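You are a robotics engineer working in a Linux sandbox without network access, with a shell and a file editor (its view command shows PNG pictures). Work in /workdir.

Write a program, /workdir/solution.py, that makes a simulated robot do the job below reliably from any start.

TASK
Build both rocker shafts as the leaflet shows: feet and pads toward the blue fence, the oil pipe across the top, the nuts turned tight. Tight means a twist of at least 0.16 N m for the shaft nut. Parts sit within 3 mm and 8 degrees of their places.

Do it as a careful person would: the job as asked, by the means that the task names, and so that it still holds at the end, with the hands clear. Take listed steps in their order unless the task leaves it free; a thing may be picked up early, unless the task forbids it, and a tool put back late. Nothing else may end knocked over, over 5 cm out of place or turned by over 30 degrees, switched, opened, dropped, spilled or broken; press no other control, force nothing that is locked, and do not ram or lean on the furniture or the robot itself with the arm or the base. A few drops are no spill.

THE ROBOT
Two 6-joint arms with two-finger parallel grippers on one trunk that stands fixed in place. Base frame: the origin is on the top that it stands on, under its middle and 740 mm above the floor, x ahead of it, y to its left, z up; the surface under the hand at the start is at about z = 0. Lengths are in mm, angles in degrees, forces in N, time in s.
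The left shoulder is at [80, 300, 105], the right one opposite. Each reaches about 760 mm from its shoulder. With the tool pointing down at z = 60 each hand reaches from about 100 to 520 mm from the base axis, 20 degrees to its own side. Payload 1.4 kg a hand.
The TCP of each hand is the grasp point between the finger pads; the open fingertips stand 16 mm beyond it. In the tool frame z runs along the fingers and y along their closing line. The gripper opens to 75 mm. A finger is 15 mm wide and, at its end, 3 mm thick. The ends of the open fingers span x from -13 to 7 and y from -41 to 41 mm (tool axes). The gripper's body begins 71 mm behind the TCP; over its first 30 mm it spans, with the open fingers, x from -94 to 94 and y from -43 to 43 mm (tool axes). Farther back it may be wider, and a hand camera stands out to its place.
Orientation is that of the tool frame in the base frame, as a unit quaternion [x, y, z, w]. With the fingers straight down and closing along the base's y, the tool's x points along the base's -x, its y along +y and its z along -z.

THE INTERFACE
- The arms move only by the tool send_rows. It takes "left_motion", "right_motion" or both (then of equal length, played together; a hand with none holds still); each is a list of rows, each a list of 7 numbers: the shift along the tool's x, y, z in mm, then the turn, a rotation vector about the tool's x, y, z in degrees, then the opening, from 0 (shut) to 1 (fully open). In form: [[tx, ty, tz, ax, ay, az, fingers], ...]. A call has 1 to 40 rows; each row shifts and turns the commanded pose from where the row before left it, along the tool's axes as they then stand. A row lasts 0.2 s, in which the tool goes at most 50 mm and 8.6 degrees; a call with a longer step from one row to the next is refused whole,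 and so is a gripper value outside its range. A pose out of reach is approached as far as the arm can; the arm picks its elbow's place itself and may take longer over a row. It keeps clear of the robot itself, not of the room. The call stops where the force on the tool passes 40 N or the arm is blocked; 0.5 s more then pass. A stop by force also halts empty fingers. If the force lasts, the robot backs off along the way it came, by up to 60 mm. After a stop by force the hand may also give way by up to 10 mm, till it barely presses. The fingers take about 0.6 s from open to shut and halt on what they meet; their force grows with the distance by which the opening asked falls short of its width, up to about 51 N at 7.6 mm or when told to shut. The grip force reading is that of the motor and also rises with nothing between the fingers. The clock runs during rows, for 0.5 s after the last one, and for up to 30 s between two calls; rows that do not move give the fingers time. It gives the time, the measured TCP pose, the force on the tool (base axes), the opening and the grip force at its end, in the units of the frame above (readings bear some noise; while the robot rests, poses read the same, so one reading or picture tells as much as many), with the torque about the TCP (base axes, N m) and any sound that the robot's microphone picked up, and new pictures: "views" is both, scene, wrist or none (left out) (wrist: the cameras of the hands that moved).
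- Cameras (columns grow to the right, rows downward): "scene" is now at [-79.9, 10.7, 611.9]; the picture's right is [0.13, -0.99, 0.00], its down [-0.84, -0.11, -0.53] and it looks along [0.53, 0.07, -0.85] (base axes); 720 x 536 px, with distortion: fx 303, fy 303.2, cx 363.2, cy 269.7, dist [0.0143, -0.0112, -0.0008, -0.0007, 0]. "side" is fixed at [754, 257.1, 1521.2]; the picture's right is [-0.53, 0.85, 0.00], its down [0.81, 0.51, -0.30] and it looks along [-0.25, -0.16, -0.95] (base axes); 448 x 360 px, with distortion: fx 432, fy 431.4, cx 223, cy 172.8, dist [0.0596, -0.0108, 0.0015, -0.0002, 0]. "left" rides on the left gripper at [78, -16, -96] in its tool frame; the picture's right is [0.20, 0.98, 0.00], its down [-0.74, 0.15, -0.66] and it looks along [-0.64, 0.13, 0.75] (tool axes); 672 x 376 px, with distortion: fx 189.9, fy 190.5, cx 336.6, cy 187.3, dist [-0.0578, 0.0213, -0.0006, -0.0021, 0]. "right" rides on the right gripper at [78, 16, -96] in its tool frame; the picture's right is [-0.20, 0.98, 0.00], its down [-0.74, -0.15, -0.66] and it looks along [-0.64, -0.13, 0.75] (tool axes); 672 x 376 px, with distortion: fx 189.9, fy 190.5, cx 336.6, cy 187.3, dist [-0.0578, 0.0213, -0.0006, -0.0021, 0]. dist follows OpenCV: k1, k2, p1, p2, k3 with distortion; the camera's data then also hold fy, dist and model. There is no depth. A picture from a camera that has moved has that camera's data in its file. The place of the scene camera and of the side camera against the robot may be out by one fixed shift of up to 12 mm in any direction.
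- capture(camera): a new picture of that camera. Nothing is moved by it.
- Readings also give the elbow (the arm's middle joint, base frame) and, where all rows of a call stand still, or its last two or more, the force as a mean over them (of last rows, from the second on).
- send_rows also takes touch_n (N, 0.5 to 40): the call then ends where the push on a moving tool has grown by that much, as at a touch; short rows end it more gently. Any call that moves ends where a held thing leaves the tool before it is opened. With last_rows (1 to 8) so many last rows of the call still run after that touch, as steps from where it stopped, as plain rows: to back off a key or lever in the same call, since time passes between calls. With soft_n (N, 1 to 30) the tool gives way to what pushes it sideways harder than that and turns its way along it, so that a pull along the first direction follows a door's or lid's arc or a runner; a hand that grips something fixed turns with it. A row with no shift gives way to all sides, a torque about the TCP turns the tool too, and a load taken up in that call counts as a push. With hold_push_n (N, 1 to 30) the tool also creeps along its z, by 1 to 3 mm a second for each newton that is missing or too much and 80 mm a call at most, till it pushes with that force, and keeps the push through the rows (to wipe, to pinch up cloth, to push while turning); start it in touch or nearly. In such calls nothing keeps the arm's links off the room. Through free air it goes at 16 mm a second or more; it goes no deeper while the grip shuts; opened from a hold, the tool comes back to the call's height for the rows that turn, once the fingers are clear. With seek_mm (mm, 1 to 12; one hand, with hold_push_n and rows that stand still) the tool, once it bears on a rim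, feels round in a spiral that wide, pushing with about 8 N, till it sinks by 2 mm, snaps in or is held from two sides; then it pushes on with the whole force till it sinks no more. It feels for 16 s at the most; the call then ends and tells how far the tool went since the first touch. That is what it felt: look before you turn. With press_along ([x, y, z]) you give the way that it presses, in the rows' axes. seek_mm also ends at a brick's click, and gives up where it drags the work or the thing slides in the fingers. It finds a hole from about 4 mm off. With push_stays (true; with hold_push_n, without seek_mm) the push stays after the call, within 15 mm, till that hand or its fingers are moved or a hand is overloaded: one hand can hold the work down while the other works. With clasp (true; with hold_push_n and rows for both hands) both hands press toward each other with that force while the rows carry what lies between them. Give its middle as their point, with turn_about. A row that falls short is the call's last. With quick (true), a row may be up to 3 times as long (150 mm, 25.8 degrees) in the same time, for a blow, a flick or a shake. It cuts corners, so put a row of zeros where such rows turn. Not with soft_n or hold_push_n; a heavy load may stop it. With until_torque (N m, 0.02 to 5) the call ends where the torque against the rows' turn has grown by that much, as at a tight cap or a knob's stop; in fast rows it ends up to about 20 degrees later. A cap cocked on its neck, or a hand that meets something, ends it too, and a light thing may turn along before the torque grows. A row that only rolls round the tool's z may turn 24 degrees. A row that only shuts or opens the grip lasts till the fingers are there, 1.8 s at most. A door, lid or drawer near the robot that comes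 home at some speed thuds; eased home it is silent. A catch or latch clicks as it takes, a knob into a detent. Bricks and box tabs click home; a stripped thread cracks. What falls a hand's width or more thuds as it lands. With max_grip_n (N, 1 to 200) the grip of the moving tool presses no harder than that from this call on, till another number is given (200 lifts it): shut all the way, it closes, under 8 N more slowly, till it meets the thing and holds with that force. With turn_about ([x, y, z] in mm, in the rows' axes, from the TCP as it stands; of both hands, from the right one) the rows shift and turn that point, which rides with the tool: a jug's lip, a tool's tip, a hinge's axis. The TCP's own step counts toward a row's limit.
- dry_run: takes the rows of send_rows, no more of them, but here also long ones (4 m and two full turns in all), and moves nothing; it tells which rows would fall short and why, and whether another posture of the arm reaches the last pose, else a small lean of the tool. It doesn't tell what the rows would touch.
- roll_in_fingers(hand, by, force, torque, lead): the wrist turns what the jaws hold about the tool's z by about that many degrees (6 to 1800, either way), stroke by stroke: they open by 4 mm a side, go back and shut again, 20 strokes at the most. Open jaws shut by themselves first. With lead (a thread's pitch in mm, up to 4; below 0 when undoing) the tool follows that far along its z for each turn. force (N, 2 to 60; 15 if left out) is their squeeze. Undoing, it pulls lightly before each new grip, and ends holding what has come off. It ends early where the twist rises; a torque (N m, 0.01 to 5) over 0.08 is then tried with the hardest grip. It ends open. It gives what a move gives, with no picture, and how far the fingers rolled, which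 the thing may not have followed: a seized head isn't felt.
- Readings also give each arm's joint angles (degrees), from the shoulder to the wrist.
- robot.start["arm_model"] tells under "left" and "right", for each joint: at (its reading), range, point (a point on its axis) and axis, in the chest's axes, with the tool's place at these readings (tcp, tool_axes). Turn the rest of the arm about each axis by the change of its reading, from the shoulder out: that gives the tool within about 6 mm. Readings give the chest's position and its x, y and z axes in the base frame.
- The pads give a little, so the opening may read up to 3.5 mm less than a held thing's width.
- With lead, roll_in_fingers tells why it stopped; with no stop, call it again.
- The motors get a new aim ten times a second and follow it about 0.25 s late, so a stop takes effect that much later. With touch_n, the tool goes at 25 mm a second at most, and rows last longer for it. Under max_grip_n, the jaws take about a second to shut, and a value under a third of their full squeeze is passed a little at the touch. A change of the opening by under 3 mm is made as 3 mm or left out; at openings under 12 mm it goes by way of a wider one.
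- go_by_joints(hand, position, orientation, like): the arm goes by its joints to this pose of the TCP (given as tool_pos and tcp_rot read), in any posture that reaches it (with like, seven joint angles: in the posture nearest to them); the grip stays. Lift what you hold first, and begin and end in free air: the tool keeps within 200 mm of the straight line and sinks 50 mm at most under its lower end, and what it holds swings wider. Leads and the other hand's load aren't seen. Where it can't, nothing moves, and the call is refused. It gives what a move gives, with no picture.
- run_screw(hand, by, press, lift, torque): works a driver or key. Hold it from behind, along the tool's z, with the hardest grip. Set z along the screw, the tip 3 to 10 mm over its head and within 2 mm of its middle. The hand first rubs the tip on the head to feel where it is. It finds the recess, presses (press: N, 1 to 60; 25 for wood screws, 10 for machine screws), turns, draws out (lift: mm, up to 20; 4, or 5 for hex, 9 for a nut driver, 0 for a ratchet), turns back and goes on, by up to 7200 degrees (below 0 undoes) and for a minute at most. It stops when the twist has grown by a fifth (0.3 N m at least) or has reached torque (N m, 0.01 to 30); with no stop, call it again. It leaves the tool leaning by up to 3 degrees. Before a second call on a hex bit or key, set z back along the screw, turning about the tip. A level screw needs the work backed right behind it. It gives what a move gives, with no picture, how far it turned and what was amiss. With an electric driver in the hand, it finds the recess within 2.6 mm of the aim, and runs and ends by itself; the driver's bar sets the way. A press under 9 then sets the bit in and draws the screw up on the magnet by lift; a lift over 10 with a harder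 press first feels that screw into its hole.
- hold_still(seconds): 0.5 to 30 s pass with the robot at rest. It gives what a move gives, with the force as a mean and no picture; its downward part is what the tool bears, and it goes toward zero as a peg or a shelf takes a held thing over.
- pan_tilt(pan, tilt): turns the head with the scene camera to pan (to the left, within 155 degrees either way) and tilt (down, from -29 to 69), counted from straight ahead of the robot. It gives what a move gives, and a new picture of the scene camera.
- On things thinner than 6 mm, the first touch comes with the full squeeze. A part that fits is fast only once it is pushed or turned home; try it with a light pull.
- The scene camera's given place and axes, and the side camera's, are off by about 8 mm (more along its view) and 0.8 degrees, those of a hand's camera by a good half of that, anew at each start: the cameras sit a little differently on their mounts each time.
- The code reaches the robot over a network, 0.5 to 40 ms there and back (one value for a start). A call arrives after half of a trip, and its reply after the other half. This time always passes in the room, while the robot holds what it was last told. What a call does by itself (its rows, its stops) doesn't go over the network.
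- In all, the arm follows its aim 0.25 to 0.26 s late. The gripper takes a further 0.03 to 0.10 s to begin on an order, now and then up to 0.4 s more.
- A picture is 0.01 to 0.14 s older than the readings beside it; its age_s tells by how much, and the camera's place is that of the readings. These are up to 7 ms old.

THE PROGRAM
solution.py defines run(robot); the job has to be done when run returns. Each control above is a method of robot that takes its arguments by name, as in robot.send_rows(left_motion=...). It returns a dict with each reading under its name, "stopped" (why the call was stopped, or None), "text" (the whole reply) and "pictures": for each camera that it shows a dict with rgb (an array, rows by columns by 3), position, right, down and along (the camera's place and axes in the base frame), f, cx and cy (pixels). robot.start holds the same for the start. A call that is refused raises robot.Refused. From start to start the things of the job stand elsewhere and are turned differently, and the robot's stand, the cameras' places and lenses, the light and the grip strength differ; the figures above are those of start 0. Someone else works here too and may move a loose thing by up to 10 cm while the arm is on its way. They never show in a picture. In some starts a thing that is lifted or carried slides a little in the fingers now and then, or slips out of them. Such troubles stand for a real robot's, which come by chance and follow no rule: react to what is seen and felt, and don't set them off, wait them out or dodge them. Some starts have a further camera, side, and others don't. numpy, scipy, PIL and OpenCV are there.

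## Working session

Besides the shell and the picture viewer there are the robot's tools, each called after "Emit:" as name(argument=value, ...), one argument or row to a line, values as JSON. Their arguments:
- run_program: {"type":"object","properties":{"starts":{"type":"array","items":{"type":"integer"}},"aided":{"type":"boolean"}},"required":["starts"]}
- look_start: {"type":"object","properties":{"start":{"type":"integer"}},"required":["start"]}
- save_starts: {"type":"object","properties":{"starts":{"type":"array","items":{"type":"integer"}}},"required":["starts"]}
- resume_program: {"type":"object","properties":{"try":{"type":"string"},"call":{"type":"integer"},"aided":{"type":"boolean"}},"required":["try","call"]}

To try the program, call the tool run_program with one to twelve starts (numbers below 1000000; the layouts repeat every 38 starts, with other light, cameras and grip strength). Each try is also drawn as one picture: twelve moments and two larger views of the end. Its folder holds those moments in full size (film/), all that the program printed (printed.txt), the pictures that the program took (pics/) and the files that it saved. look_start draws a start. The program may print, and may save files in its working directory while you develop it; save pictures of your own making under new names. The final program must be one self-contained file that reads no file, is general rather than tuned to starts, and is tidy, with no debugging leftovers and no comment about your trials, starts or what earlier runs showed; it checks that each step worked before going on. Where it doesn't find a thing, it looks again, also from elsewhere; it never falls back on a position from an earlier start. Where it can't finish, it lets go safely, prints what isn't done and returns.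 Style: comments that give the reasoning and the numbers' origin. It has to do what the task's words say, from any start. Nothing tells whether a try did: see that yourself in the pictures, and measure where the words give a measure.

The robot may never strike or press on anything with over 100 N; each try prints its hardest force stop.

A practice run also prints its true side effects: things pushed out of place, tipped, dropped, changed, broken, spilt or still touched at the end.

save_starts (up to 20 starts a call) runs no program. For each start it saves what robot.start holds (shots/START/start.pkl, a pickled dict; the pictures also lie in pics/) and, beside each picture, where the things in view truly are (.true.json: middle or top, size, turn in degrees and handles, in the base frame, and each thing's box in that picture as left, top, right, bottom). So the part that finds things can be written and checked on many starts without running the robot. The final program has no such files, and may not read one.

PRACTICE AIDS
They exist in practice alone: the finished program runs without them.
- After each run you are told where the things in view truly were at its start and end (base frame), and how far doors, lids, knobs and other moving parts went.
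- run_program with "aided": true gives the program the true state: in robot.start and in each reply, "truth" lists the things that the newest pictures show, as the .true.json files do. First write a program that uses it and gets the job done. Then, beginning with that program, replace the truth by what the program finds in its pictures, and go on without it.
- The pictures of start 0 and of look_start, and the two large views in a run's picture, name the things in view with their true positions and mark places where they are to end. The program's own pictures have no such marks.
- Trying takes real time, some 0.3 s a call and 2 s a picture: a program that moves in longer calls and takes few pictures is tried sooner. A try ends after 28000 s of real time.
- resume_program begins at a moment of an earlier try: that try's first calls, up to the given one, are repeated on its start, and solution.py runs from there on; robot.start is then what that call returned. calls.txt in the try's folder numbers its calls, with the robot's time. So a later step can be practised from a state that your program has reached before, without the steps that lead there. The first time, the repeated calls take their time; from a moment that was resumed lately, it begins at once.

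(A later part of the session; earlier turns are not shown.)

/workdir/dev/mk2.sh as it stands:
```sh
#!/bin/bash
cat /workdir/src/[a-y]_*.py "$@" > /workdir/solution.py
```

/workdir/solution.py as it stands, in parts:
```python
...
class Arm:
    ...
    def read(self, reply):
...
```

```bash
cd /workdir/src; sed -n 1,270p j_job.py
```

```text
# ----------------------------------------------------------------------------
# The job.
# ----------------------------------------------------------------------------
# The leaflet's steps, each for the IN and the EX shaft.
LAYERS = [(PEDESTAL, PEDESTAL), (WASHER, WASHER), (INLET, EXHAUST), (SLEEVE, SLEEVE),
          (INLET, EXHAUST), (WASHER, WASHER), (PEDESTAL, PEDESTAL), (PIPE,), (NUT, NUT)]
STEPS = [(kind, shaft) for layer in LAYERS for shaft, kind in enumerate(layer)]
ROCKERS = (INLET, EXHAUST)
RAISED = np.array([0.0, -10, 76, 79, 0, 0])     # the hand ahead, 280 mm up: over all but the leaflet
ASKEW = 4.0         # a rocker that is turned by more is set true; 8 degrees are allowed
GOOD = 13.0         # a mark from which a part is taken straight to its shaft; the best is 25
SHIFT_COST = 12.0   # what shifting it first takes off the mark
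TRIES = 10
first = itemgetter(0)


class Work:
    """The fixture, and the parts that are on it so far."""

    def __init__(self, fixture):
        self.fixture, self.fitted, self.tops = fixture, [], [SEAT_Z, SEAT_Z]

    def seat(self, kind, shaft):
        return self.fixture @ flat(0 if kind is PIPE else SHAFT_X[shaft], 0, self.tops[shaft])

    def needs(self, kind):
        return sum(k is kind for k, _ in STEPS[len(self.fitted):])

    def add(self, part, shaft):
        self.fitted.append(part)
        for k in (0, 1) if part.kind is PIPE else (shaft,):
            self.tops[k] += part.kind.height

    def blocks(self):
        return (fixture_blocks(self.fixture) + [b for x in SHAFT_X for b in shaft_blocks(self.fixture, x)]
                + [b for part in self.fitted for b in part.kind.blocks(part.frame)])

    def blockers(self, frame=np.eye(4), without=None):
        """The fitted parts and, last, the fixture, with their poses in this frame."""
        return [(shape, inv(frame) @ at) for shape, at in
                [(part.kind.shape, part.frame) for part in self.fitted if part is not without]
                + [(fixture_shape(), self.fixture)]]

    def sight(self, arm, view, search=((2, 800, 1.0),)):
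        """Correct the arm by the fixture's edges in a picture of its camera; tells whether it could."""
        blockers = self.blockers(self.fixture)[:-1]
        if arm.kind is not None:
            blockers.append((arm.kind.shape, inv(self.fixture) @ arm.part))
        fit = arm.sight(view, fixture_shape(self.tops), self.fixture, blockers=blockers, search=search)
        note("  fixture", fit.x[:6], fit.support, fit.count, fit=fit)
        good = fit.support > FOUND + 0.05 and fit.count > 40
        if good:
            arm.learn(fit)
        return good

    def measure(self, arm, part, spread=1.0, least=FOUND):
        """How far a part is off its seat (x, y, z, yaw), or None if a picture doesn't show it there."""
        view, kind = arm.look(), part.kind
        self.sight(arm, view)
        camera, blockers = inv(view.frame) @ part.frame, self.blockers(part.frame, part)
        fit = Fit(view, kind.shape, lambda x: camera @ flat(*np.moveaxis(x, -1, 0)),
                  [0.6, 0.6, spread, 25 if kind is NUT else 9 if kind in ROCKERS else 1], blockers)
        fit.search(((1.5, 3000, 1.0),)).refine(CLOSE_WIDTHS)
        # The edges of a thin washer are much like those of the part under it; its brass isn't.
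        doubt = colour_doubt(Part(kind, part.frame @ flat(*fit.x)), view, against_bench(view),
                             in_sight(inv(camera)[:3, 3], kind.face, blockers))
        note("  seated", kind.name, part.frame[2, 3], fit.x, fit.support, fit.count, "colour", doubt, fit=fit)
        return fit.x if fit.support > least and (kind is not WASHER or doubt < 0.2) else None


class Job:
    def __init__(self, robot):
        self.robot = robot
        self.arms = {hand: Hand(robot, hand) for hand in SIDE}
        self.work, self.bench, self.busy, self.head_error = None, None, None, np.eye(4)
        self.setbacks = []
        self.lost_at = {}       # for each kind that has given trouble: where the part was last known
        self.last_place = None  # the same for the part in work

    def room(self, without=None):
        """What is there to keep clear of."""
        return Room(self.work.blocks() + [b for part in self.bench.parts if part is not without
                                          for b in part.kind.blocks(part.frame)], self.bench.big, self.setbacks)

    def airspace(self):
        """The room for travelling: loose parts may have been moved, so all the bench is kept clear of."""
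        return Room(self.work.blocks() + [post(0, 0, 2000, 28)], self.bench.big)

    def use(self, arm):
        """One arm works at a time, and the other is parked."""
        if self.busy not in (None, arm):
            self.busy.travel(PARKING[self.busy.hand], self.airspace(), self.busy.load_balls())
        if arm not in (None, self.busy):
            arm.command = None      # a stop of the other arm may have reset it
        self.busy = arm
        return arm

    # Looking round.
    def head_view(self, pan, tilt):
        return self.without_arms(View(self.robot.pan_tilt(pan=pan, tilt=tilt)["pictures"]["scene"]))

    def without_arms(self, view, own=None):
        """The view with the robot masked; own is the arm that carries the camera."""
        view.cover_blocks(TRUNK[1:])
        for arm in self.arms.values():
            if arm is own:
                view.cover_balls(arm.balls()[len(body_balls(arm.hand)):])
            else:
                view.cover_balls(arm.balls() + (0, 0, 0, 8))
                view.cover(place(inv(view.frame) @ arm.tool, finger_balls(arm.gap + 20)[:, :3]))
        return view

    def head_views(self):
        """The whole bench: its sides with the arms raised ahead, its middle with the arms parked."""
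        self.use(None)
        for arm in self.arms.values():
            arm.command = None
            arm.go_through([np.r_[arm.q[0], RAISED[1:]], RAISED])
        sides = [self.head_view(pan, 55) for pan in (60, -60)]
        for arm in self.arms.values():
            arm.command = None
            arm.go_through([np.r_[PARKING[arm.hand][0], RAISED[1:]], PARKING[arm.hand]])
        return [self.head_view(pan, tilt) for pan, tilt in ((0, 55), (30, 50), (-30, 50))] + sides

    def overlook(self, views):
        self.bench.unseen[:] = 1
        for view in views:
            view.frame = view.frame @ self.head_error
            view.cover_blocks(self.work.blocks())
            self.bench.map_things(view)
        for view in views:
            self.bench.take_in(view, 4.0)

    def take_in(self, arm, view):
        view.cover_blocks(self.work.blocks())
        self.bench.take_in(self.without_arms(view, arm), 2.8)

    def prepare(self):
        """Find the fixture, learn where the arms truly are, and find the parts."""
        support = 0.0
        # As they stand at first, the upper arms hide other parts of the bench than later.
        sides = [self.head_view(pan, 55) for pan in (60, -60)]
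        for _ in range(2):
            views = self.head_views() + sides
            for view in views:
                if support < 0.6:
                    found = find_fixture(view)
                    note("find", found[0], found[1][:2, 3] if found[0] else "")
                    if found[0] > support:
                        support, fixture, self.head_error = found
            if support > 0.4:
                break
        else:
            raise Trouble("the fixture isn't in sight")
        self.work, self.bench = Work(fixture), Bench(fixture)
        self.overlook(views)
        for arm in self.arms.values():
            self.persist(self.calibrate, arm)
        self.persist(self.survey)

    def persist(self, task, *arguments):
        """Looking round does no harm, so after any trouble it is simply begun again."""
        for _ in range(3):
            try:
                return task(*arguments)
            except Trouble as trouble:
                print("Trying again, as %s." % trouble)
                note("TROUBLE", trouble)
                self.recover()
        task(*arguments)

    def calibrate(self, arm):
        """Look at the fixture from five postures, each time that in which the arm is least sure."""
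        points = place(self.work.fixture, np.array([(x, y, z) for x in (-110, 0, 100)
                                                    for y, z in ((-40, 17), (27, 145), (27, 17), (-12, 90))], float))
        postures, quality = lookouts(arm, self.airspace(), points, 5, np.ones(12), self.work.blockers(), 45)
        shown = (quality > 0).sum(1)
        postures, good = list(postures[shown >= min(8, np.sort(shown)[-10:].min())]), 0
        note("calibrate", arm.hand, len(postures))
        for _ in range(min(9, len(postures))):
            marks = ([np.trace(arm.chain.doubt(q)[:3, :3]) for q in postures] if good else
                     -norm((postures - np.median(postures, 0)) * JOINT_TRAVEL, axis=1))
            self.use(arm).travel(postures.pop(np.argmax(marks)), self.airspace())
            view = arm.look()
            good += self.work.sight(arm, view, ((3, 1000, 1.2), (1.5, 600, 0.4)) if good else (
                (6, 4000, 1.2), (4, 2000, 0.5), (2.5, 1500, 0.25), (1.5, 1000, 0.1)))
            if good > 2:
                self.take_in(arm, view)
            if good == 5:
                return
        if not good:
            raise Trouble("the %s hand's camera doesn't find the fixture" % arm.hand)

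    def turn_camera_on(self, points, sizes, weights, blockers, move=False):
        """Bring a hand camera to where it shows most of these balls, with move to a new point of
        view; gives that arm."""
        best = (-1.0, None, None)
        for arm in sorted(self.arms.values(), key=lambda arm: arm is not self.busy):
            postures, quality = lookouts(arm, self.airspace(), points, sizes, weights, blockers)
            # Short ways are preferred, and so is the arm that is out already.
            ways = norm((postures - arm.q) * JOINT_TRAVEL, axis=1)
            marks = quality @ weights * (1 if arm is self.busy else 0.7) / (1 + ways / 3000 + 0.15 * (ways > 0))
            eyes = (arm.chain.tool(postures) @ arm.mount)[:, :3, 3]
            marks[norm(eyes - eyes[0], axis=1) < 90] *= not move
            if marks.max() > best[0]:
                best = (marks.max(), arm, postures[marks.argmax()])
            if best[0] > 0.75 * weights.sum():
                break
        _, arm, posture = best
        note("lookout", arm.hand, best[0] / weights.sum(), norm((posture - arm.q) * JOINT_TRAVEL))
        if (posture != arm.q).any():
            self.use(arm).travel(posture, self.airspace())
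        if arm.opening < FULL_GAP:
            self.use(arm).grip(FULL_GAP)
        return arm

    def survey(self, kind=None):
        """Look round with the hands till the parts that are still needed, or those of one kind, are
        known for sure."""
        bench = self.bench
        needed = {k: self.work.needs(k) for k in KINDS}
        cells = BENCH[::4, ::4].reshape(-1, 3) + (0, 0, 10)
        cells = cells[(block_gaps(self.work.blocks() + TRUNK, np.c_[cells, 0 * cells[:, 0]]) > 5)
                      & bench.has_room(cells) & (cells[:, 0] > 20)
                      & (np.min([norm(cells - b, axis=1) for b in BASE.values()], 0) < 800)]
        for _ in range(14):
            seen = Counter(part.kind for part in bench.parts)
            sure = Counter(part.kind for part in bench.parts if part.trust >= 1)
            open_kinds = [k for k in ([kind] if kind else KINDS) if sure[k] != needed[k]]
            doubtful = [part for part in bench.parts if part.trust < 1 or sure[part.kind] > needed[part.kind]]
            note("survey", [(k.name[:3], seen[k], sure[k], needed[k]) for k in open_kinds])
            if not open_kinds:
                break
            discs = np.vstack([np.zeros((0, 3))] + [part.outline() for part in doubtful])
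            points = np.vstack([cells, np.c_[discs[:, :2], np.full(len(discs), 15)]])
            # Missing parts are sought near the work first; a doubtful part counts like 60 such cells.
            near = 1 / (1 + (norm(cells - self.work.fixture[:3, 3], axis=1) / 480) ** 6)
            weights = np.r_[near * (1.5 if any(seen[k] < needed[k] for k in open_kinds) else 0.05),
                            [(60 if part.kind in open_kinds else 10) * min(part.trust, 1) ** 3 / len(part.kind.discs)
                             for part in doubtful for _ in part.kind.discs]]
            weights = weights * bench.look_up(bench.unseen, points)
            arm = self.turn_camera_on(points, np.r_[np.full(len(cells), 20), discs[:, 2] + 10], weights,
                                      self.work.blockers(), True)
            view = arm.look()
            self.work.sight(arm, view)
            self.take_in(arm, view)

    def examine(self, kind, spots):
        """Look closely from two sides for a part that lies in any way at one of these spots."""
        points = np.vstack([np.c_[circle(x, y, 0.7 * kind.radius, 6), np.full(6, z + 12)] for x, y, z in spots])
        views = []
        for move in (False, True):
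            arm = self.turn_camera_on(points, 18, np.ones(len(points)), self.work.blockers(), move)
            views.append(self.without_arms(arm.look(), arm))
            self.work.sight(arm, views[-1])
        # Known parts are masked; but where a kind is one too many, that may be the fallen part.
        known = [part for part in self.bench.parts if part.trust >= LIKELY]
        known = [b for part in known if self.bench.count(part.kind) <= self.work.needs(part.kind)
                 for b in part.kind.blocks(part.frame)]
        evidence, part = find_fallen([view.without(known) for view in views], kind, spots, self.work)
        note("examine", kind.name, spots[0], evidence, *([] if part is None else ["at", part.frame[:3, 3], "lean", lean_of(part.frame), "yaw", yaw_of(part.frame), np.array(part.features) * 10]), parts=(views[1], [] if part is None else [part]))
        for view in views:
            self.bench.take_in(view.without(self.work.blocks()), 2.8)
        # A piece of another part may look like it, but then that one explains more.
        if part is not None and all(fit_twice(views, other.kind, other.frame, ())[0] < evidence + 2
                                    for other in self.bench.parts if other.kind is not kind and other.overlaps(part)):
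            self.bench.parts = without_doubles([part] + self.bench.parts)
```

```bash
cd /workdir/src; sed -n 271,530p j_job.py
```

```text
    def hiding_places(self, kind):
        """Where a fallen part may be: near where it was lost, on the fixture's plate, anywhere."""
        known = self.work.blocks() + TRUNK + [block(pose(at=base), -45, 45, -110, 110, 9) for base in BASE.values()]
        for reach in (250, 2000):
            for _ in range(5):
                spot = self.bench.stray(known, self.lost_at[kind], reach, kind.radius)
                if spot is not None:
                    known.append(post(*spot[:2], 15 + kind.radius / 2, 9))
                    yield [spot]
            if reach < 2000:
                for side in (-1, 1):
                    yield place(self.work.fixture, np.array([(side * x, -10, PLATE[5]) for x in (20, 65, 110)]))
                self.survey(kind)

    def seek(self, kind):
        """Look for a part that is lacking; tells whether all of its kind are there then."""
        def complete():
            return self.bench.count(kind) >= self.work.needs(kind)

        for spots in () if complete() else self.hiding_places(kind):
            if not complete():
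                self.examine(kind, spots)
            if complete():
                break
        return complete()

    # Planning.
    def free_spots(self, kind, without, count):
        """Poses on the bench with room all round for a part of this kind."""
        draw = np.random.default_rng(len(self.work.fitted))
        spots = np.c_[draw.uniform(120, 520, 2000), draw.uniform(-450, 450, 2000), np.zeros(2000),
                      np.full(2000, (norm(kind.discs[:, :2], axis=1) + kind.discs[:, 2]).max())]
        gaps = self.room(without).gaps(spots, bench=False)
        spots = spots[(gaps > 22) & self.bench.is_bare(spots)][:count]
        return flat(*spots[:, :3].T, draw.uniform(0, 360, len(spots)))

    def plan_fit(self, part, seat, shaft):
        """The best way to take a part straight to its seat; shaft holds each arm's shaft_marks.

        Gives a mark, the arm, the turn that it takes the part by, the hold, the pose on the shaft and
        the drop.
        """
        kind, ways = part.kind, [(-np.inf,)]
        for arm, (fits, drops) in shaft.items() if lean_of(part.frame) < 1 else ():
            marks = bench_marks(arm.chain, self.room(part), kind, part.frame[None], fits.max(0))[0]
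            if kind is WASHER and part.frame[2, 3] > 0:
                # The rack runs along the fence; closing aslant would pinch it.
                marks[np.abs(wrap(kind.turns + yaw_of(inv(seat) @ part.frame), 90)) > 18] = -np.inf
            mark, k = best_of(marks.max(0) + fits.max(0) + (arm is self.busy))
            i = fits[:, k].argmax()
            ways.append((mark, arm, kind.turns[marks[:, k].argmax()], kind.holds[k],
                         seat @ flat(0, 0, 0, kind.turns[i]), drops[i, k]))
        return max(ways, key=first)

    def plan_shift(self, part, shaft):
        """The best way to move a part to where it can be taken well: a mark, the arm, the pinches,
        the number of the one to use, and the goal."""
        kind, room, pinches = part.kind, self.room(part), Pinches(part)
        spots = self.free_spots(kind, part, 150 if len(kind.turns) < 3 else 40)
        onward = np.max([(bench_marks(arm.chain, room, kind, spots, fits.max(0)) + fits.max(0)).max((1, 2))
                         for arm, (fits, _) in shaft.items()], 0)
        best = np.argsort(-onward)[:30]
        # Failing those, it goes to a halfway stop.
        for goals in ((spots[best], onward[best]), (spots, ease(room, spots[:, :3, 3]))):
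            mark, k, goal, arm = max([(*best_shift(arm.chain, room, part, pinches, *goals), arm) for arm in shaft],
                                     key=first)
            if np.isfinite(mark):
                break
        return mark - SHIFT_COST, arm, pinches, k, goal

    def plan_drag(self, part):
        """The same for dragging it: a mark, the arm, the tool's pose on the part, and the way."""
        mark, tool, way, arm = max([(*best_drag(arm.chain, self.room(part), part), arm)
                                    for arm in self.arms.values()], key=first)
        return mark, arm, tool, way

    # Doing.
    def candidates(self, kind):
        """The parts of this kind that can be trusted most."""
        if not 0 < self.bench.count(kind, 1) <= self.work.needs(kind):
            self.survey(kind)
        parts = [part for part in self.bench.parts if part.kind is kind]
        if not parts:
            raise Trouble("no %s is in sight" % kind.name)
        # One that has tipped over may be in the way, so it comes first.
        return ([part for part in parts if lean_of(part.frame) >= 1]
                or [part for part in parts if part.trust >= min(1, max(other.trust for other in parts))])

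    def put_on(self, kind, seat):
        """Bring a part to its shaft, by way of a better place on the bench where that is needed."""
        for _ in range(8):
            parts = self.candidates(kind)
            shaft = {arm: shaft_marks(arm.chain, self.room(), kind, seat) for arm in self.arms.values()}
            ideal = max(fits.max() for fits, _ in shaft.values())
            if not np.isfinite(ideal):
                raise Trouble("the seat of the %s can't be reached" % kind.name)
            shaft = {arm: (fits - ideal, drops) for arm, (fits, drops) in shaft.items()}
            ways = [(*self.plan_fit(part, seat, shaft), part, None) for part in parts]
            note("plan", kind.name, [round(w[0]) if np.isfinite(w[0]) else None for w in ways])
            if max(ways, key=first)[0] < GOOD:
                ways += [(*self.plan_shift(part, shaft), part, Hand.shift) for part in parts]
            if max(ways, key=first)[0] == -np.inf:
                ways += [(*self.plan_drag(part), part, Hand.drag) for part in parts]
            mark, *way, part, move = max(ways, key=first)
            self.bench.parts.remove(part)
            self.last_place = part.frame[:3, 3]
            if not np.isfinite(mark):
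                raise Trouble("no %s can be reached" % kind.name)
            if kind in self.lost_at and part.trust < EXAMINED:
                # It may be one that has fallen, and look upright though it lies on its back.
                self.examine(kind, [self.last_place])
                for other in self.bench.parts:
                    if other.kind is kind and other.overlaps(part):
                        other.trust = EXAMINED
                continue
            if move is None:
                arm, turn_by, hold, goal, drop = way
                note("  chosen", mark, arm.hand, part.frame[:2, 3], "pitch", hold.pitch, "heading", heading_of(hold.tool), "to", goal[:2, 3], yaw_of(goal), "drop", drop)
                self.use(arm).take(part, turn_by, hold, self.airspace())
                self.last_place = seat[:3, 3]
                return arm.thread(self.work, goal, drop, self.airspace())
            arm, *way = way
            note("  shift", mark, arm.hand, part.frame[:2, 3], "lean", lean_of(part.frame), *(["tool", (part.frame @ way[0].tools[way[1]])[2, :3].round(2), "at", way[0].tools[way[1]][:3, 3], "skew", six(way[0].tools[way[1]] @ inv(way[0].held[way[1]]))[3:], "gap", way[0].gaps[way[1]], "to", way[2][:3, 3], "lean", lean_of(way[2])] if move is Hand.shift else ["DRAG", (part.frame @ way[0])[2, :3].round(2), way[0][:3, 3], way[1]]))
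            self.last_place = place(move(self.use(arm), part, *way, self.airspace()), kind.centre[None])[0] * (1, 1, 0)
            self.examine(kind, [self.last_place])
        raise Trouble("the %s can't be got into a good grip" % kind.name)

    def inspect(self, part):
        """How far a part is off its seat, or None if it isn't there from two points of view."""
        kind = part.kind
        if kind is NUT:     # it may be anywhere on its thread
            part = Part(NUT, shifted(part.frame, (0, 0, 8)))
        rims = kind.shape.points[(kind.shape.radii == 0) & (kind.shape.points[:, 2] > kind.height / 2)]
        # A rocker's turn shows in its ends.
        weights = 1 + (kind in ROCKERS) * np.abs(rims[:, 0]) / 10
        for move in (False, True):
            arm = self.turn_camera_on(place(part.frame, rims), 4, weights, self.work.blockers(without=part), move)
            off = self.work.measure(arm, part, 5 if kind is NUT else 1)
            if off is not None and (kind is NUT or abs(off[2]) < 2.5):
                return off
        return None

    def push(self, tools, starts, gap):
        """Push a part on its shaft, in the best of these ways."""
        def marks(arm):
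            poses = (starts, stand_off(starts)) + (tools,) * (gap < PASSING_GAP)
            return np.min([comfort(arm.chain, self.room(), at, max(gap, 30)) for at in poses], 0)

        mark, k, arm = max(((*best_of(marks(arm) + 3 * (arm is self.busy)), arm) for arm in self.arms.values()),
                           key=first)
        if not np.isfinite(mark):
            raise Trouble("the fingers can't get at the shaft")
        self.use(arm).push(self.work, tools[k], starts[k], gap, self.airspace())

    def bring_home(self, part):
        """A part that slides down its shaft may cock and hang there. Gives how far off its seat it ends."""
        off = self.inspect(part)
        for along in (0, -6, 6) if part.kind not in (PIPE, NUT) else ():
            if off is None:
                self.push(*pressing(part.frame, part.kind, along))
                off = self.inspect(part)
        if off is None:
            raise Trouble("the %s isn't on its seat" % part.kind.name)
        return off

    def set_true(self, part, off):
        """A rocker is free on its shaft and may turn as it slides down."""
        for _ in range(3):
            if off is not None and abs(off[3]) > ASKEW:
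                self.push(*squaring(part.frame))
                off = self.inspect(part)
        return off

    def tighten(self, seat):
        ways = {arm: widest_swing(arm.chain, self.room(), seat) for arm in self.arms.values()}
        arm = max(ways, key=lambda arm: ways[arm][0])
        note("  swing", arm.hand, ways[arm][0], ways[arm][1].pitch, ways[arm][2])
        twist = self.use(arm).tighten(self.work, seat, *ways[arm][1:], self.airspace())
        print("A nut is tight, at %.2f N m." % twist)

    def recover(self):
        """Get the hand clear and empty; what it still holds goes back to where it lay."""
        arm = self.busy
        if arm is None:
            return
        if arm.bound_for is not None:
            self.setbacks.append((arm.hand, arm.chain.tool(arm.bound_for)))
        if arm.kind is not None:
            self.last_place = (arm.source if arm.grips() else arm.part)[:3, 3]
        if arm.kind is None or not arm.grips():
            arm.let_go(max(LET_GO, arm.opening - arm.width))
        arm.back_out()
        if arm.kind is not None:
            arm.set_down(arm.source, self.airspace())

    def step(self, kind, shaft):
        """One step of the leaflet. After any trouble the bench is looked at anew."""
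        part, on = Part(kind, self.work.seat(kind, shaft)), False
        self.last_place = part.frame[:3, 3] + (100, 0, 0)
        for tries in range(TRIES):
            try:
                if tries:
                    self.recover()
                    self.lost_at[kind] = self.last_place * (1, 1, 0)
                    self.overlook(self.head_views())
                    # What was let go at the shaft and lies nowhere else, hangs on it.
                    on = norm((self.last_place - part.frame[:3, 3])[:2]) < 20
                    if not on or self.inspect(part) is None:
                        on &= not self.seek(kind)
                if not on:
                    self.put_on(kind, part.frame)
                self.bring_home(part)
                if kind is NUT:
                    self.tighten(part.frame)
                self.work.add(part, shaft)
                return
            except Trouble as trouble:
                print("Trying again, as %s." % trouble)
                note("TROUBLE", trouble)
        raise Trouble("the %s couldn't be fitted" % kind.name)

    def check_rockers(self):
        """Set all the rockers true; gives those that aren't."""
        askew = []
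        for part in [part for part in self.work.fitted if part.kind in ROCKERS]:
            try:
                off = self.set_true(part, self.inspect(part))
            except Trouble as trouble:
                note("TROUBLE", trouble)
                off = None
                self.recover()
            if off is None or abs(off[3]) > 7:
                askew.append(part)
        return askew


def run(robot):
    job = Job(robot)
    try:
        job.prepare()
        for kind, shaft in STEPS:
            if (kind, shaft) == (NUT, 0):
                job.check_rockers()     # while nothing clamps them
            job.step(kind, shaft)
        for part in job.check_rockers():
            print("Not done: an %s couldn't be set true." % part.kind.name)
    except Trouble as trouble:
        left = STEPS[len(job.work.fitted) if job.work else 0:]
        print("Stopped, as %s. Not fitted: %s." % (trouble, ", ".join(kind.name for kind, _ in left)))
    try:
        job.recover()
        job.use(None)
    except Trouble as trouble:
        print("The arm isn't parked, as %s." % trouble)
```

```bash
cd /workdir/dev; ./mk2.sh h.py e15.py; python -c "import ast;ast.parse(open('/workdir/solution.py').read())"
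```

```text
(no output)
```

Emit:
run_program(
  starts=[133,125,128,115,131,122,119,143],
)

```text
start 133: the program ran to its end; ended at 2341 s after 953 calls; force stops 0; side effects: none; picture: runs/030_start133/film.png
truly, at the start (base frame, mm): shaft pedestal middle [483.0, 23.0, 11.0], turned 76.0 degrees; thrust washer middle [370.0, 16.0, 14.0], turned -135.0 degrees; inlet rocker middle [525.0, 393.0, 8.0], turned -23.0 degrees; spacer sleeve middle [135.0, -54.0, 12.0], turned -63.0 degrees; inlet rocker middle [313.0, 273.0, 8.0], turned 73.0 degrees; thrust washer middle [326.0, -28.0, 14.0], turned -135.0 degrees; shaft pedestal middle [110.0, 108.0, 11.0], turned 177.0 degrees; shaft pedestal middle [426.0, -98.0, 11.0], turned -163.0 degrees; thrust washer middle [282.0, -71.0, 14.0], turned -135.0 degrees; exhaust rocker middle [754.0, 337.0, 8.0], turned -90.0 degrees; spacer sleeve middle [91.0, 9.0, 12.0], turned -78.0 degrees; exhaust rocker middle [579.0, 523.0, 8.0], turned -135.0 degrees; thrust washer middle [238.0, -115.0, 14.0], turned -135.0 degrees; shaft pedestal middle [205.0, 314.0, 11.0], turned 83.0 degrees; oil pipe middle [579.0, 120.0, 12.0], turned -126.0 degrees; shaft nut middle [489.0, 113.0, 8.0], turned -155.0 degrees
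truly, at the end (base frame, mm): shaft pedestal middle [390.0, 155.0, 51.0], turned -134.0 degrees; thrust washer middle [478.0, 251.0, 64.0], turned -150.0 degrees; inlet rocker middle [483.0, 256.0, 114.0], turned -134.0 degrees; spacer sleeve middle [477.0, 251.0, 94.0], turned -5.0 degrees; inlet rocker middle [484.0, 255.0, 74.0], turned -143.0 degrees; thrust washer middle [326.0, -28.0, 14.0], turned -135.0 degrees; shaft pedestal middle [110.0, 108.0, 11.0], turned 177.0 degrees; shaft pedestal middle [481.0, 247.0, 51.0], turned -135.0 degrees; thrust washer middle [282.0, -71.0, 14.0], turned -135.0 degrees; exhaust rocker middle [731.0, 350.0, 8.0], turned -63.0 degrees; spacer sleeve middle [386.0, 159.0, 94.0], turned 11.0 degrees; exhaust rocker middle [389.0, 161.0, 74.0], turned -144.0 degrees; thrust washer middle [385.0, 159.0, 64.0], turned -121.0 degrees; shaft pedestal middle [205.0, 314.0, 11.0], turned 83.0 degrees; oil pipe middle [579.0, 120.0, 12.0], turned -126.0 degrees; shaft nut middle [489.0, 113.0, 8.0], turned -155.0 degrees
Trying again, as the right arm fell short.
Trying again, as the exhaust rocker can't be got into a good grip.
Trying again, as the exhaust rocker can't be got into a good grip.
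Trying again, as the exhaust rocker can't be got into a good grip.
Trying again, as the exhaust rocker can't be got into a good grip.
Trying again, as the fingers met something beside the exhaust rocker.
Trying again, as the left arm can't reach there.
Trying again, as the left arm can't reach there.
Trying again, as the left arm can't reach there.
Trying again, as the left arm can't reach there.
Trying again, as the left arm can't reach there.
Stopped, as the exhaust rocker couldn't be fitted. Not fitted: exhaust rocker, washer, washer, pedestal, pedestal, pipe, nut, nut.
The arm isn't parked, as the left arm can't reach there.

start 125: the program ran to its end; ended at 30 s after 13 calls; force stops 1, the hardest at 48 N; side effects: none; picture: runs/030_start125/film.png
truly, at the start (base frame, mm): shaft pedestal middle [128.0, -19.0, 11.0], turned -32.0 degrees; thrust washer middle [370.0, 158.0, 14.0], turned -135.0 degrees; inlet rocker middle [775.0, 584.0, 8.0], turned -14.0 degrees; spacer sleeve middle [143.0, 237.0, 12.0], turned -176.0 degrees; inlet rocker middle [333.0, 614.0, 8.0], turned -94.0 degrees; thrust washer middle [326.0, 114.0, 14.0], turned -135.0 degrees; shaft pedestal middle [506.0, 213.0, 11.0], turned -173.0 degrees; shaft pedestal middle [251.0, 345.0, 11.0], turned 120.0 degrees; thrust washer middle [282.0, 70.0, 14.0], turned -135.0 degrees; exhaust rocker middle [392.0, 496.0, 8.0], turned 115.0 degrees; spacer sleeve middle [337.0, 401.0, 12.0], turned -92.0 degrees; exhaust rocker middle [582.0, 513.0, 8.0], turned 125.0 degrees; thrust washer middle [238.0, 26.0, 14.0], turned -135.0 degrees; shaft pedestal middle [189.0, 446.0, 11.0], turned 168.0 degrees; oil pipe middle [266.0, 498.0, 12.0], turned -32.0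 degrees; shaft nut middle [613.0, 561.0, 8.0], turned 51.0 degrees
truly, at the end (base frame, mm): shaft pedestal middle [128.0, -19.0, 11.0], turned -32.0 degrees; thrust washer middle [370.0, 158.0, 14.0], turned -135.0 degrees; inlet rocker middle [775.0, 584.0, 8.0], turned -14.0 degrees; spacer sleeve middle [143.0, 237.0, 12.0], turned -176.0 degrees; inlet rocker middle [333.0, 614.0, 8.0], turned -94.0 degrees; thrust washer middle [326.0, 114.0, 14.0], turned -135.0 degrees; shaft pedestal middle [506.0, 213.0, 11.0], turned -173.0 degrees; shaft pedestal middle [251.0, 345.0, 11.0], turned 120.0 degrees; thrust washer middle [282.0, 70.0, 14.0], turned -135.0 degrees; exhaust rocker middle [392.0, 496.0, 8.0], turned 115.0 degrees; spacer sleeve middle [337.0, 401.0, 12.0], turned -92.0 degrees; exhaust rocker middle [582.0, 513.0, 8.0], turned 125.0 degrees; thrust washer middle [238.0, 26.0, 14.0], turned -135.0 degrees; shaft pedestal middle [189.0, 446.0, 11.0], turned 168.0 degrees; oil pipe middle [266.0, 498.0, 12.0], turned -32.0 degrees; shaft nut middle [613.0, 561.0, 8.0], turned 51.0 degrees
Stopped, as the right arm was stopped: stopped in row 12 (right hand): the force on the tool passed its limit at 48 N (the readings are from after the stop); the commanded pose is now the measured one. Not fitted: pedestal, pedestal, washer, washer, inlet rocker, exhaust rocker, sleeve, sleeve, inlet rocker, exhaust rocker, washer, washer, pedestal, pedestal, pipe, nut, nut.

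start 128: the program ran to its end; ended at 1992 s after 942 calls; force stops 0; side effects: none; picture: runs/030_start128/film.png
truly, at the start (base frame, mm): shaft pedestal middle [582.0, 62.0, 11.0], turned 7.0 degrees; thrust washer middle [450.0, 73.0, 14.0], turned -90.0 degrees; inlet rocker middle [181.0, 366.0, 8.0], turned 11.0 degrees; spacer sleeve middle [369.0, 57.0, 12.0], turned -138.0 degrees; inlet rocker middle [428.0, 631.0, 8.0], turned -99.0 degrees; thrust washer middle [450.0, 11.0, 14.0], turned -90.0 degrees; shaft pedestal middle [351.0, -19.0, 11.0], turned 129.0 degrees; shaft pedestal middle [438.0, -224.0, 11.0], turned 39.0 degrees; thrust washer middle [450.0, -51.0, 14.0], turned -90.0 degrees; exhaust rocker middle [301.0, 672.0, 8.0], turned 161.0 degrees; spacer sleeve middle [255.0, 120.0, 12.0], turned -100.0 degrees; exhaust rocker middle [237.0, 513.0, 8.0], turned 145.0 degrees; thrust washer middle [450.0, -113.0, 14.0], turned -90.0 degrees; shaft pedestal middle [344.0, -168.0, 11.0], turned 109.0 degrees; oil pipe middle [166.0, 147.0, 12.0], turned -94.0 degrees; shaft nut middle [282.0, 214.0, 8.0], turned -91.0 degrees
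truly, at the end (base frame, mm): shaft pedestal middle [366.0, 185.0, 137.0], turned -91.0 degrees; thrust washer middle [360.0, 185.0, 64.0], turned -105.0 degrees; inlet rocker middle [361.0, 323.0, 114.0], turned -91.0 degrees; spacer sleeve middle [360.0, 185.0, 94.0], turned -140.0 degrees; inlet rocker middle [362.0, 323.0, 74.0], turned -97.0 degrees; thrust washer middle [360.0, 315.0, 124.0], turned -135.0 degrees; shaft pedestal middle [366.0, 315.0, 51.0], turned -90.0 degrees; shaft pedestal middle [366.0, 185.0, 51.0], turned -89.0 degrees; thrust washer middle [360.0, 315.0, 64.0], turned -87.0 degrees; exhaust rocker middle [361.0, 189.0, 114.0], turned -89.0 degrees; spacer sleeve middle [360.0, 315.0, 94.0], turned -97.0 degrees; exhaust rocker middle [361.0, 189.0, 74.0], turned -90.0 degrees; thrust washer middle [360.0, 185.0, 124.0], turned -75.0 degrees; shaft pedestal middle [366.0, 315.0, 137.0], turned -91.0 degrees; oil pipe middle [360.0, 251.0, 161.0], turned 90.0 degrees; shaft nut middle [360.0, 185.0, 166.0], turned 165.0 degrees
Trying again, as the left arm fell short.
Trying again, as the inlet rocker isn't where it was.
A nut is tight, at 0.40 N m.
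A nut is tight, at 0.38 N m.
Not done: an inlet rocker couldn't be set true.

start 115: the program ran to its end; ended at 2830 s after 1211 calls; force stops 0; side effects: none; picture: runs/030_start115/film.png
truly, at the start (base frame, mm): shaft pedestal middle [263.0, 140.0, 11.0], turned 119.0 degrees; thrust washer middle [450.0, -127.0, 14.0], turned -90.0 degrees; inlet rocker middle [271.0, 421.0, 8.0], turned -134.0 degrees; spacer sleeve middle [117.0, -102.0, 12.0], turned 88.0 degrees; inlet rocker middle [526.0, 52.0, 8.0], turned 22.0 degrees; thrust washer middle [450.0, -189.0, 14.0], turned -90.0 degrees; shaft pedestal middle [347.0, -238.0, 11.0], turned -149.0 degrees; shaft pedestal middle [234.0, -265.0, 11.0], turned -22.0 degrees; thrust washer middle [450.0, -251.0, 14.0], turned -90.0 degrees; exhaust rocker middle [126.0, 75.0, 8.0], turned 126.0 degrees; spacer sleeve middle [659.0, -108.0, 12.0], turned 68.0 degrees; exhaust rocker middle [290.0, 287.0, 8.0], turned 167.0 degrees; thrust washer middle [450.0, -313.0, 14.0], turned -90.0 degrees; shaft pedestal middle [605.0, -270.0, 11.0], turned -88.0 degrees; oil pipe middle [264.0, -35.0, 12.0], turned 70.0 degrees; shaft nut middle [490.0, -49.0, 8.0], turned 14.0 degrees
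truly, at the end (base frame, mm): shaft pedestal middle [366.0, 115.0, 137.0], turned -91.0 degrees; thrust washer middle [360.0, 115.0, 124.0], turned -59.0 degrees; inlet rocker middle [361.0, 124.0, 74.0], turned -87.0 degrees; spacer sleeve middle [360.0, 115.0, 94.0], turned -124.0 degrees; inlet rocker middle [361.0, 124.0, 114.0], turned -90.0 degrees; thrust washer middle [360.0, 115.0, 64.0], turned -135.0 degrees; shaft pedestal middle [366.0, 115.0, 51.0], turned -90.0 degrees; shaft pedestal middle [366.0, -15.0, 137.0], turned -88.0 degrees; thrust washer middle [360.0, -15.0, 124.0], turned -118.0 degrees; exhaust rocker middle [362.0, -11.0, 74.0], turned -94.0 degrees; spacer sleeve middle [360.0, -15.0, 94.0], turned 46.0 degrees; exhaust rocker middle [361.0, -10.0, 114.0], turned -88.0 degrees; shaft pedestal middle [366.0, -15.0, 51.0], turned -89.0 degrees; oil pipe middle [359.0, 51.0, 161.0], turned 90.0 degrees; shaft nut middle [360.0, 115.0, 166.0], turned 59.0 degrees; shaft nut middle [129.0, 344.0, 8.0], turned -59.0 degrees
Trying again, as the pedestal isn't where it was.
A nut is tight, at 0.35 N m.
Trying again, as the nut isn't where it was.
Trying again, as the right arm fell short.
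Trying again, as the right arm fell short.
Trying again, as the right arm fell short.
Trying again, as the right arm fell short.
Trying again, as the right arm fell short.
Trying again, as the right arm fell short.
Trying again, as the right arm fell short.
Trying again, as the right arm fell short.
Trying again, as the right arm fell short.
Stopped, as the nut couldn't be fitted. Not fitted: nut.

start 131: the program ran to its end; ended at 2194 s after 1056 calls; force stops 0; side effects: none; picture: runs/030_start131/film.png
truly, at the start (base frame, mm): shaft pedestal middle [432.0, 55.0, 11.0], turned 46.0 degrees; thrust washer middle [299.0, -54.0, 14.0], turned -135.0 degrees; inlet rocker middle [222.0, 347.0, 8.0], turned 94.0 degrees; spacer sleeve middle [361.0, -65.0, 12.0], turned -179.0 degrees; inlet rocker middle [551.0, 294.0, 8.0], turned -57.0 degrees; thrust washer middle [255.0, -98.0, 14.0], turned -135.0 degrees; shaft pedestal middle [277.0, -233.0, 11.0], turned 61.0 degrees; shaft pedestal middle [367.0, -151.0, 11.0], turned 47.0 degrees; thrust washer middle [211.0, -142.0, 14.0], turned -135.0 degrees; exhaust rocker middle [525.0, 567.0, 8.0], turned -115.0 degrees; spacer sleeve middle [110.0, 59.0, 12.0], turned 62.0 degrees; exhaust rocker middle [685.0, 349.0, 8.0], turned -175.0 degrees; thrust washer middle [168.0, -186.0, 14.0], turned -135.0 degrees; shaft pedestal middle [160.0, 224.0, 11.0], turned -37.0 degrees; oil pipe middle [591.0, 152.0, 12.0], turned 57.0 degrees; shaft nut middle [542.0, 401.0, 8.0], turned -158.0 degrees
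truly, at the end (base frame, mm): shaft pedestal middle [319.0, 84.0, 137.0], turned -136.0 degrees; thrust washer middle [407.0, 181.0, 64.0], turned -151.0 degrees; inlet rocker middle [413.0, 185.0, 114.0], turned -133.0 degrees; spacer sleeve middle [315.0, 88.0, 94.0], turned -159.0 degrees; inlet rocker middle [414.0, 185.0, 74.0], turned -137.0 degrees; thrust washer middle [315.0, 88.0, 124.0], turned -76.0 degrees; shaft pedestal middle [319.0, 84.0, 51.0], turned -134.0 degrees; shaft pedestal middle [411.0, 176.0, 51.0], turned -134.0 degrees; thrust washer middle [315.0, 88.0, 64.0], turned -44.0 degrees; exhaust rocker middle [319.0, 90.0, 74.0], turned -138.0 degrees; spacer sleeve middle [407.0, 180.0, 94.0], turned -167.0 degrees; exhaust rocker middle [319.0, 90.0, 114.0], turned -136.0 degrees; thrust washer middle [407.0, 180.0, 124.0], turned 2.0 degrees; shaft pedestal middle [410.0, 176.0, 137.0], turned -137.0 degrees; oil pipe middle [361.0, 135.0, 161.0], turned 44.0 degrees; shaft nut middle [315.0, 88.0, 166.0], turned -179.0 degrees
Trying again, as the sleeve isn't where it was.
A nut is tight, at 0.51 N m.
A nut is tight, at 0.37 N m.

start 122: the program ran to its end; ended at 256 s after 129 calls; force stops 0; side effects: none; picture: runs/030_start122/film.png
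truly, at the start (base frame, mm): shaft pedestal middle [377.0, -64.0, 11.0], turned -180.0 degrees; thrust washer middle [450.0, -27.0, 14.0], turned -90.0 degrees; inlet rocker middle [179.0, 355.0, 8.0], turned 129.0 degrees; spacer sleeve middle [274.0, 6.0, 12.0], turned -40.0 degrees; inlet rocker middle [555.0, 165.0, 8.0], turned -158.0 degrees; thrust washer middle [450.0, -89.0, 14.0], turned -90.0 degrees; shaft pedestal middle [166.0, -9.0, 11.0], turned 116.0 degrees; shaft pedestal middle [276.0, 210.0, 11.0], turned -36.0 degrees; thrust washer middle [450.0, -151.0, 14.0], turned -90.0 degrees; exhaust rocker middle [425.0, 533.0, 8.0], turned 89.0 degrees; spacer sleeve middle [604.0, -35.0, 12.0], turned -116.0 degrees; exhaust rocker middle [115.0, 512.0, 8.0], turned -130.0 degrees; thrust washer middle [450.0, -213.0, 14.0], turned -90.0 degrees; shaft pedestal middle [275.0, -145.0, 11.0], turned -110.0 degrees; oil pipe middle [436.0, 360.0, 12.0], turned 159.0 degrees; shaft nut middle [174.0, 180.0, 8.0], turned -102.0 degrees
truly, at the end (base frame, mm): shaft pedestal middle [377.0, -64.0, 11.0], turned -180.0 degrees; thrust washer middle [450.0, -27.0, 14.0], turned -90.0 degrees; inlet rocker middle [179.0, 355.0, 8.0], turned 129.0 degrees; spacer sleeve middle [274.0, 6.0, 12.0], turned -40.0 degrees; inlet rocker middle [555.0, 165.0, 8.0], turned -158.0 degrees; thrust washer middle [450.0, -89.0, 14.0], turned -90.0 degrees; shaft pedestal middle [366.0, 215.0, 51.0], turned -91.0 degrees; shaft pedestal middle [276.0, 210.0, 11.0], turned -36.0 degrees; thrust washer middle [450.0, -151.0, 14.0], turned -90.0 degrees; exhaust rocker middle [425.0, 533.0, 8.0], turned 89.0 degrees; spacer sleeve middle [604.0, -35.0, 12.0], turned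 -116.0 degrees; exhaust rocker middle [115.0, 512.0, 8.0], turned -130.0 degrees; thrust washer middle [450.0, -213.0, 14.0], turned -90.0 degrees; shaft pedestal middle [366.0, 85.0, 51.0], turned -90.0 degrees; oil pipe middle [436.0, 360.0, 12.0], turned 159.0 degrees; shaft nut middle [174.0, 180.0, 8.0], turned -102.0 degrees
Trying again, as the left arm can't reach there.
Trying again, as the left arm can't reach there.
Trying again, as the left arm can't reach there.
Trying again, as the left arm can't reach there.
Trying again, as the left arm can't reach there.
Trying again, as the left arm can't reach there.
Trying again, as the left arm can't reach there.
Trying again, as the left arm can't reach there.
Trying again, as the left arm can't reach there.
Trying again, as the left arm can't reach there.
Stopped, as the pedestal couldn't be fitted. Not fitted: pedestal, washer, washer, inlet rocker, exhaust rocker, sleeve, sleeve, inlet rocker, exhaust rocker, washer, washer, pedestal, pedestal, pipe, nut, nut.
The arm isn't parked, as the left arm can't reach there.

start 119: the program ran to its end; ended at 2215 s after 1080 calls; force stops 0; side effects: none; picture: runs/030_start119/film.png
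truly, at the start (base frame, mm): shaft pedestal middle [179.0, 216.0, 11.0], turned 5.0 degrees; thrust washer middle [450.0, -27.0, 14.0], turned -90.0 degrees; inlet rocker middle [401.0, 626.0, 8.0], turned 128.0 degrees; spacer sleeve middle [510.0, -54.0, 12.0], turned -67.0 degrees; inlet rocker middle [433.0, 300.0, 8.0], turned 11.0 degrees; thrust washer middle [450.0, -89.0, 14.0], turned -90.0 degrees; shaft pedestal middle [471.0, -312.0, 11.0], turned -103.0 degrees; shaft pedestal middle [240.0, 110.0, 11.0], turned 2.0 degrees; thrust washer middle [450.0, -151.0, 14.0], turned -90.0 degrees; exhaust rocker middle [274.0, 246.0, 8.0], turned -131.0 degrees; spacer sleeve middle [580.0, -153.0, 12.0], turned 153.0 degrees; exhaust rocker middle [320.0, 434.0, 8.0], turned -118.0 degrees; thrust washer middle [450.0, -213.0, 14.0], turned -90.0 degrees; shaft pedestal middle [328.0, -157.0, 11.0], turned -101.0 degrees; oil pipe middle [169.0, -66.0, 12.0], turned 105.0 degrees; shaft nut middle [470.0, 191.0, 8.0], turned -107.0 degrees
truly, at the end (base frame, mm): shaft pedestal middle [366.0, 85.0, 51.0], turned -89.0 degrees; thrust washer middle [360.0, 215.0, 64.0], turned -105.0 degrees; inlet rocker middle [361.0, 223.0, 74.0], turned -87.0 degrees; spacer sleeve middle [360.0, 215.0, 94.0], turned -112.0 degrees; inlet rocker middle [361.0, 223.0, 114.0], turned -91.0 degrees; thrust washer middle [360.0, 85.0, 64.0], turned -102.0 degrees; shaft pedestal middle [366.0, 85.0, 137.0], turned -93.0 degrees; shaft pedestal middle [366.0, 215.0, 137.0], turned -91.0 degrees; thrust washer middle [360.0, 215.0, 124.0], turned -75.0 degrees; exhaust rocker middle [362.0, 89.0, 74.0], turned -93.0 degrees; spacer sleeve middle [360.0, 85.0, 94.0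], turned 134.0 degrees; exhaust rocker middle [362.0, 89.0, 114.0], turned -92.0 degrees; thrust washer middle [360.0, 85.0, 124.0], turned -47.0 degrees; shaft pedestal middle [366.0, 215.0, 51.0], turned -90.0 degrees; oil pipe middle [360.0, 150.0, 161.0], turned 90.0 degrees; shaft nut middle [360.0, 215.0, 166.0], turned -136.0 degrees
Trying again, as the inlet rocker isn't where it was.
A nut is tight, at 0.43 N m.
A nut is tight, at 0.40 N m.

start 143: the program ran to its end; ended at 2282 s after 1056 calls; force stops 0; side effects: none; picture: runs/030_start143/film.png
truly, at the start (base frame, mm): shaft pedestal middle [241.0, -139.0, 11.0], turned -166.0 degrees; thrust washer middle [450.0, -427.0, 14.0], turned -90.0 degrees; inlet rocker middle [153.0, -149.0, 8.0], turned -118.0 degrees; spacer sleeve middle [281.0, -536.0, 12.0], turned 162.0 degrees; inlet rocker middle [500.0, 65.0, 8.0], turned 8.0 degrees; thrust washer middle [450.0, -489.0, 14.0], turned -90.0 degrees; shaft pedestal middle [542.0, -316.0, 11.0], turned 142.0 degrees; shaft pedestal middle [304.0, -463.0, 11.0], turned -36.0 degrees; thrust washer middle [450.0, -551.0, 14.0], turned -90.0 degrees; exhaust rocker middle [147.0, 58.0, 8.0], turned -117.0 degrees; spacer sleeve middle [239.0, -583.0, 12.0], turned -87.0 degrees; exhaust rocker middle [370.0, 143.0, 8.0], turned -86.0 degrees; thrust washer middle [450.0, -613.0, 14.0], turned -90.0 degrees; shaft pedestal middle [490.0, -201.0, 11.0], turned 118.0 degrees; oil pipe middle [283.0, -316.0, 12.0], turned -86.0 degrees; shaft nut middle [415.0, -18.0, 8.0], turned -132.0 degrees
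truly, at the end (base frame, mm): shaft pedestal middle [366.0, -315.0, 51.0], turned -90.0 degrees; thrust washer middle [360.0, -315.0, 124.0], turned -151.0 degrees; inlet rocker middle [362.0, -177.0, 74.0], turned -94.0 degrees; spacer sleeve middle [360.0, -185.0, 94.0], turned -62.0 degrees; inlet rocker middle [361.0, -177.0, 114.0], turned -86.0 degrees; thrust washer middle [360.0, -185.0, 124.0], turned 64.0 degrees; shaft pedestal middle [366.0, -185.0, 137.0], turned -88.0 degrees; shaft pedestal middle [366.0, -185.0, 51.0], turned -90.0 degrees; thrust washer middle [360.0, -185.0, 64.0], turned -93.0 degrees; exhaust rocker middle [361.0, -311.0, 74.0], turned -87.0 degrees; spacer sleeve middle [360.0, -315.0, 94.0], turned 63.0 degrees; exhaust rocker middle [361.0, -310.0, 114.0], turned -91.0 degrees; thrust washer middle [360.0, -315.0, 64.0], turned -90.0 degrees; shaft pedestal middle [366.0, -315.0, 137.0], turned -88.0 degrees; oil pipe middle [361.0, -250.0, 161.0], turned -90.0 degrees; shaft nut middle [360.0, -315.0, 166.0], turned 168.0 degrees
Trying again, as the pedestal isn't where it was.
Trying again, as the inlet rocker isn't where it was.
A nut is tight, at 0.39 N m.
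A nut is tight, at 0.34 N m.
```

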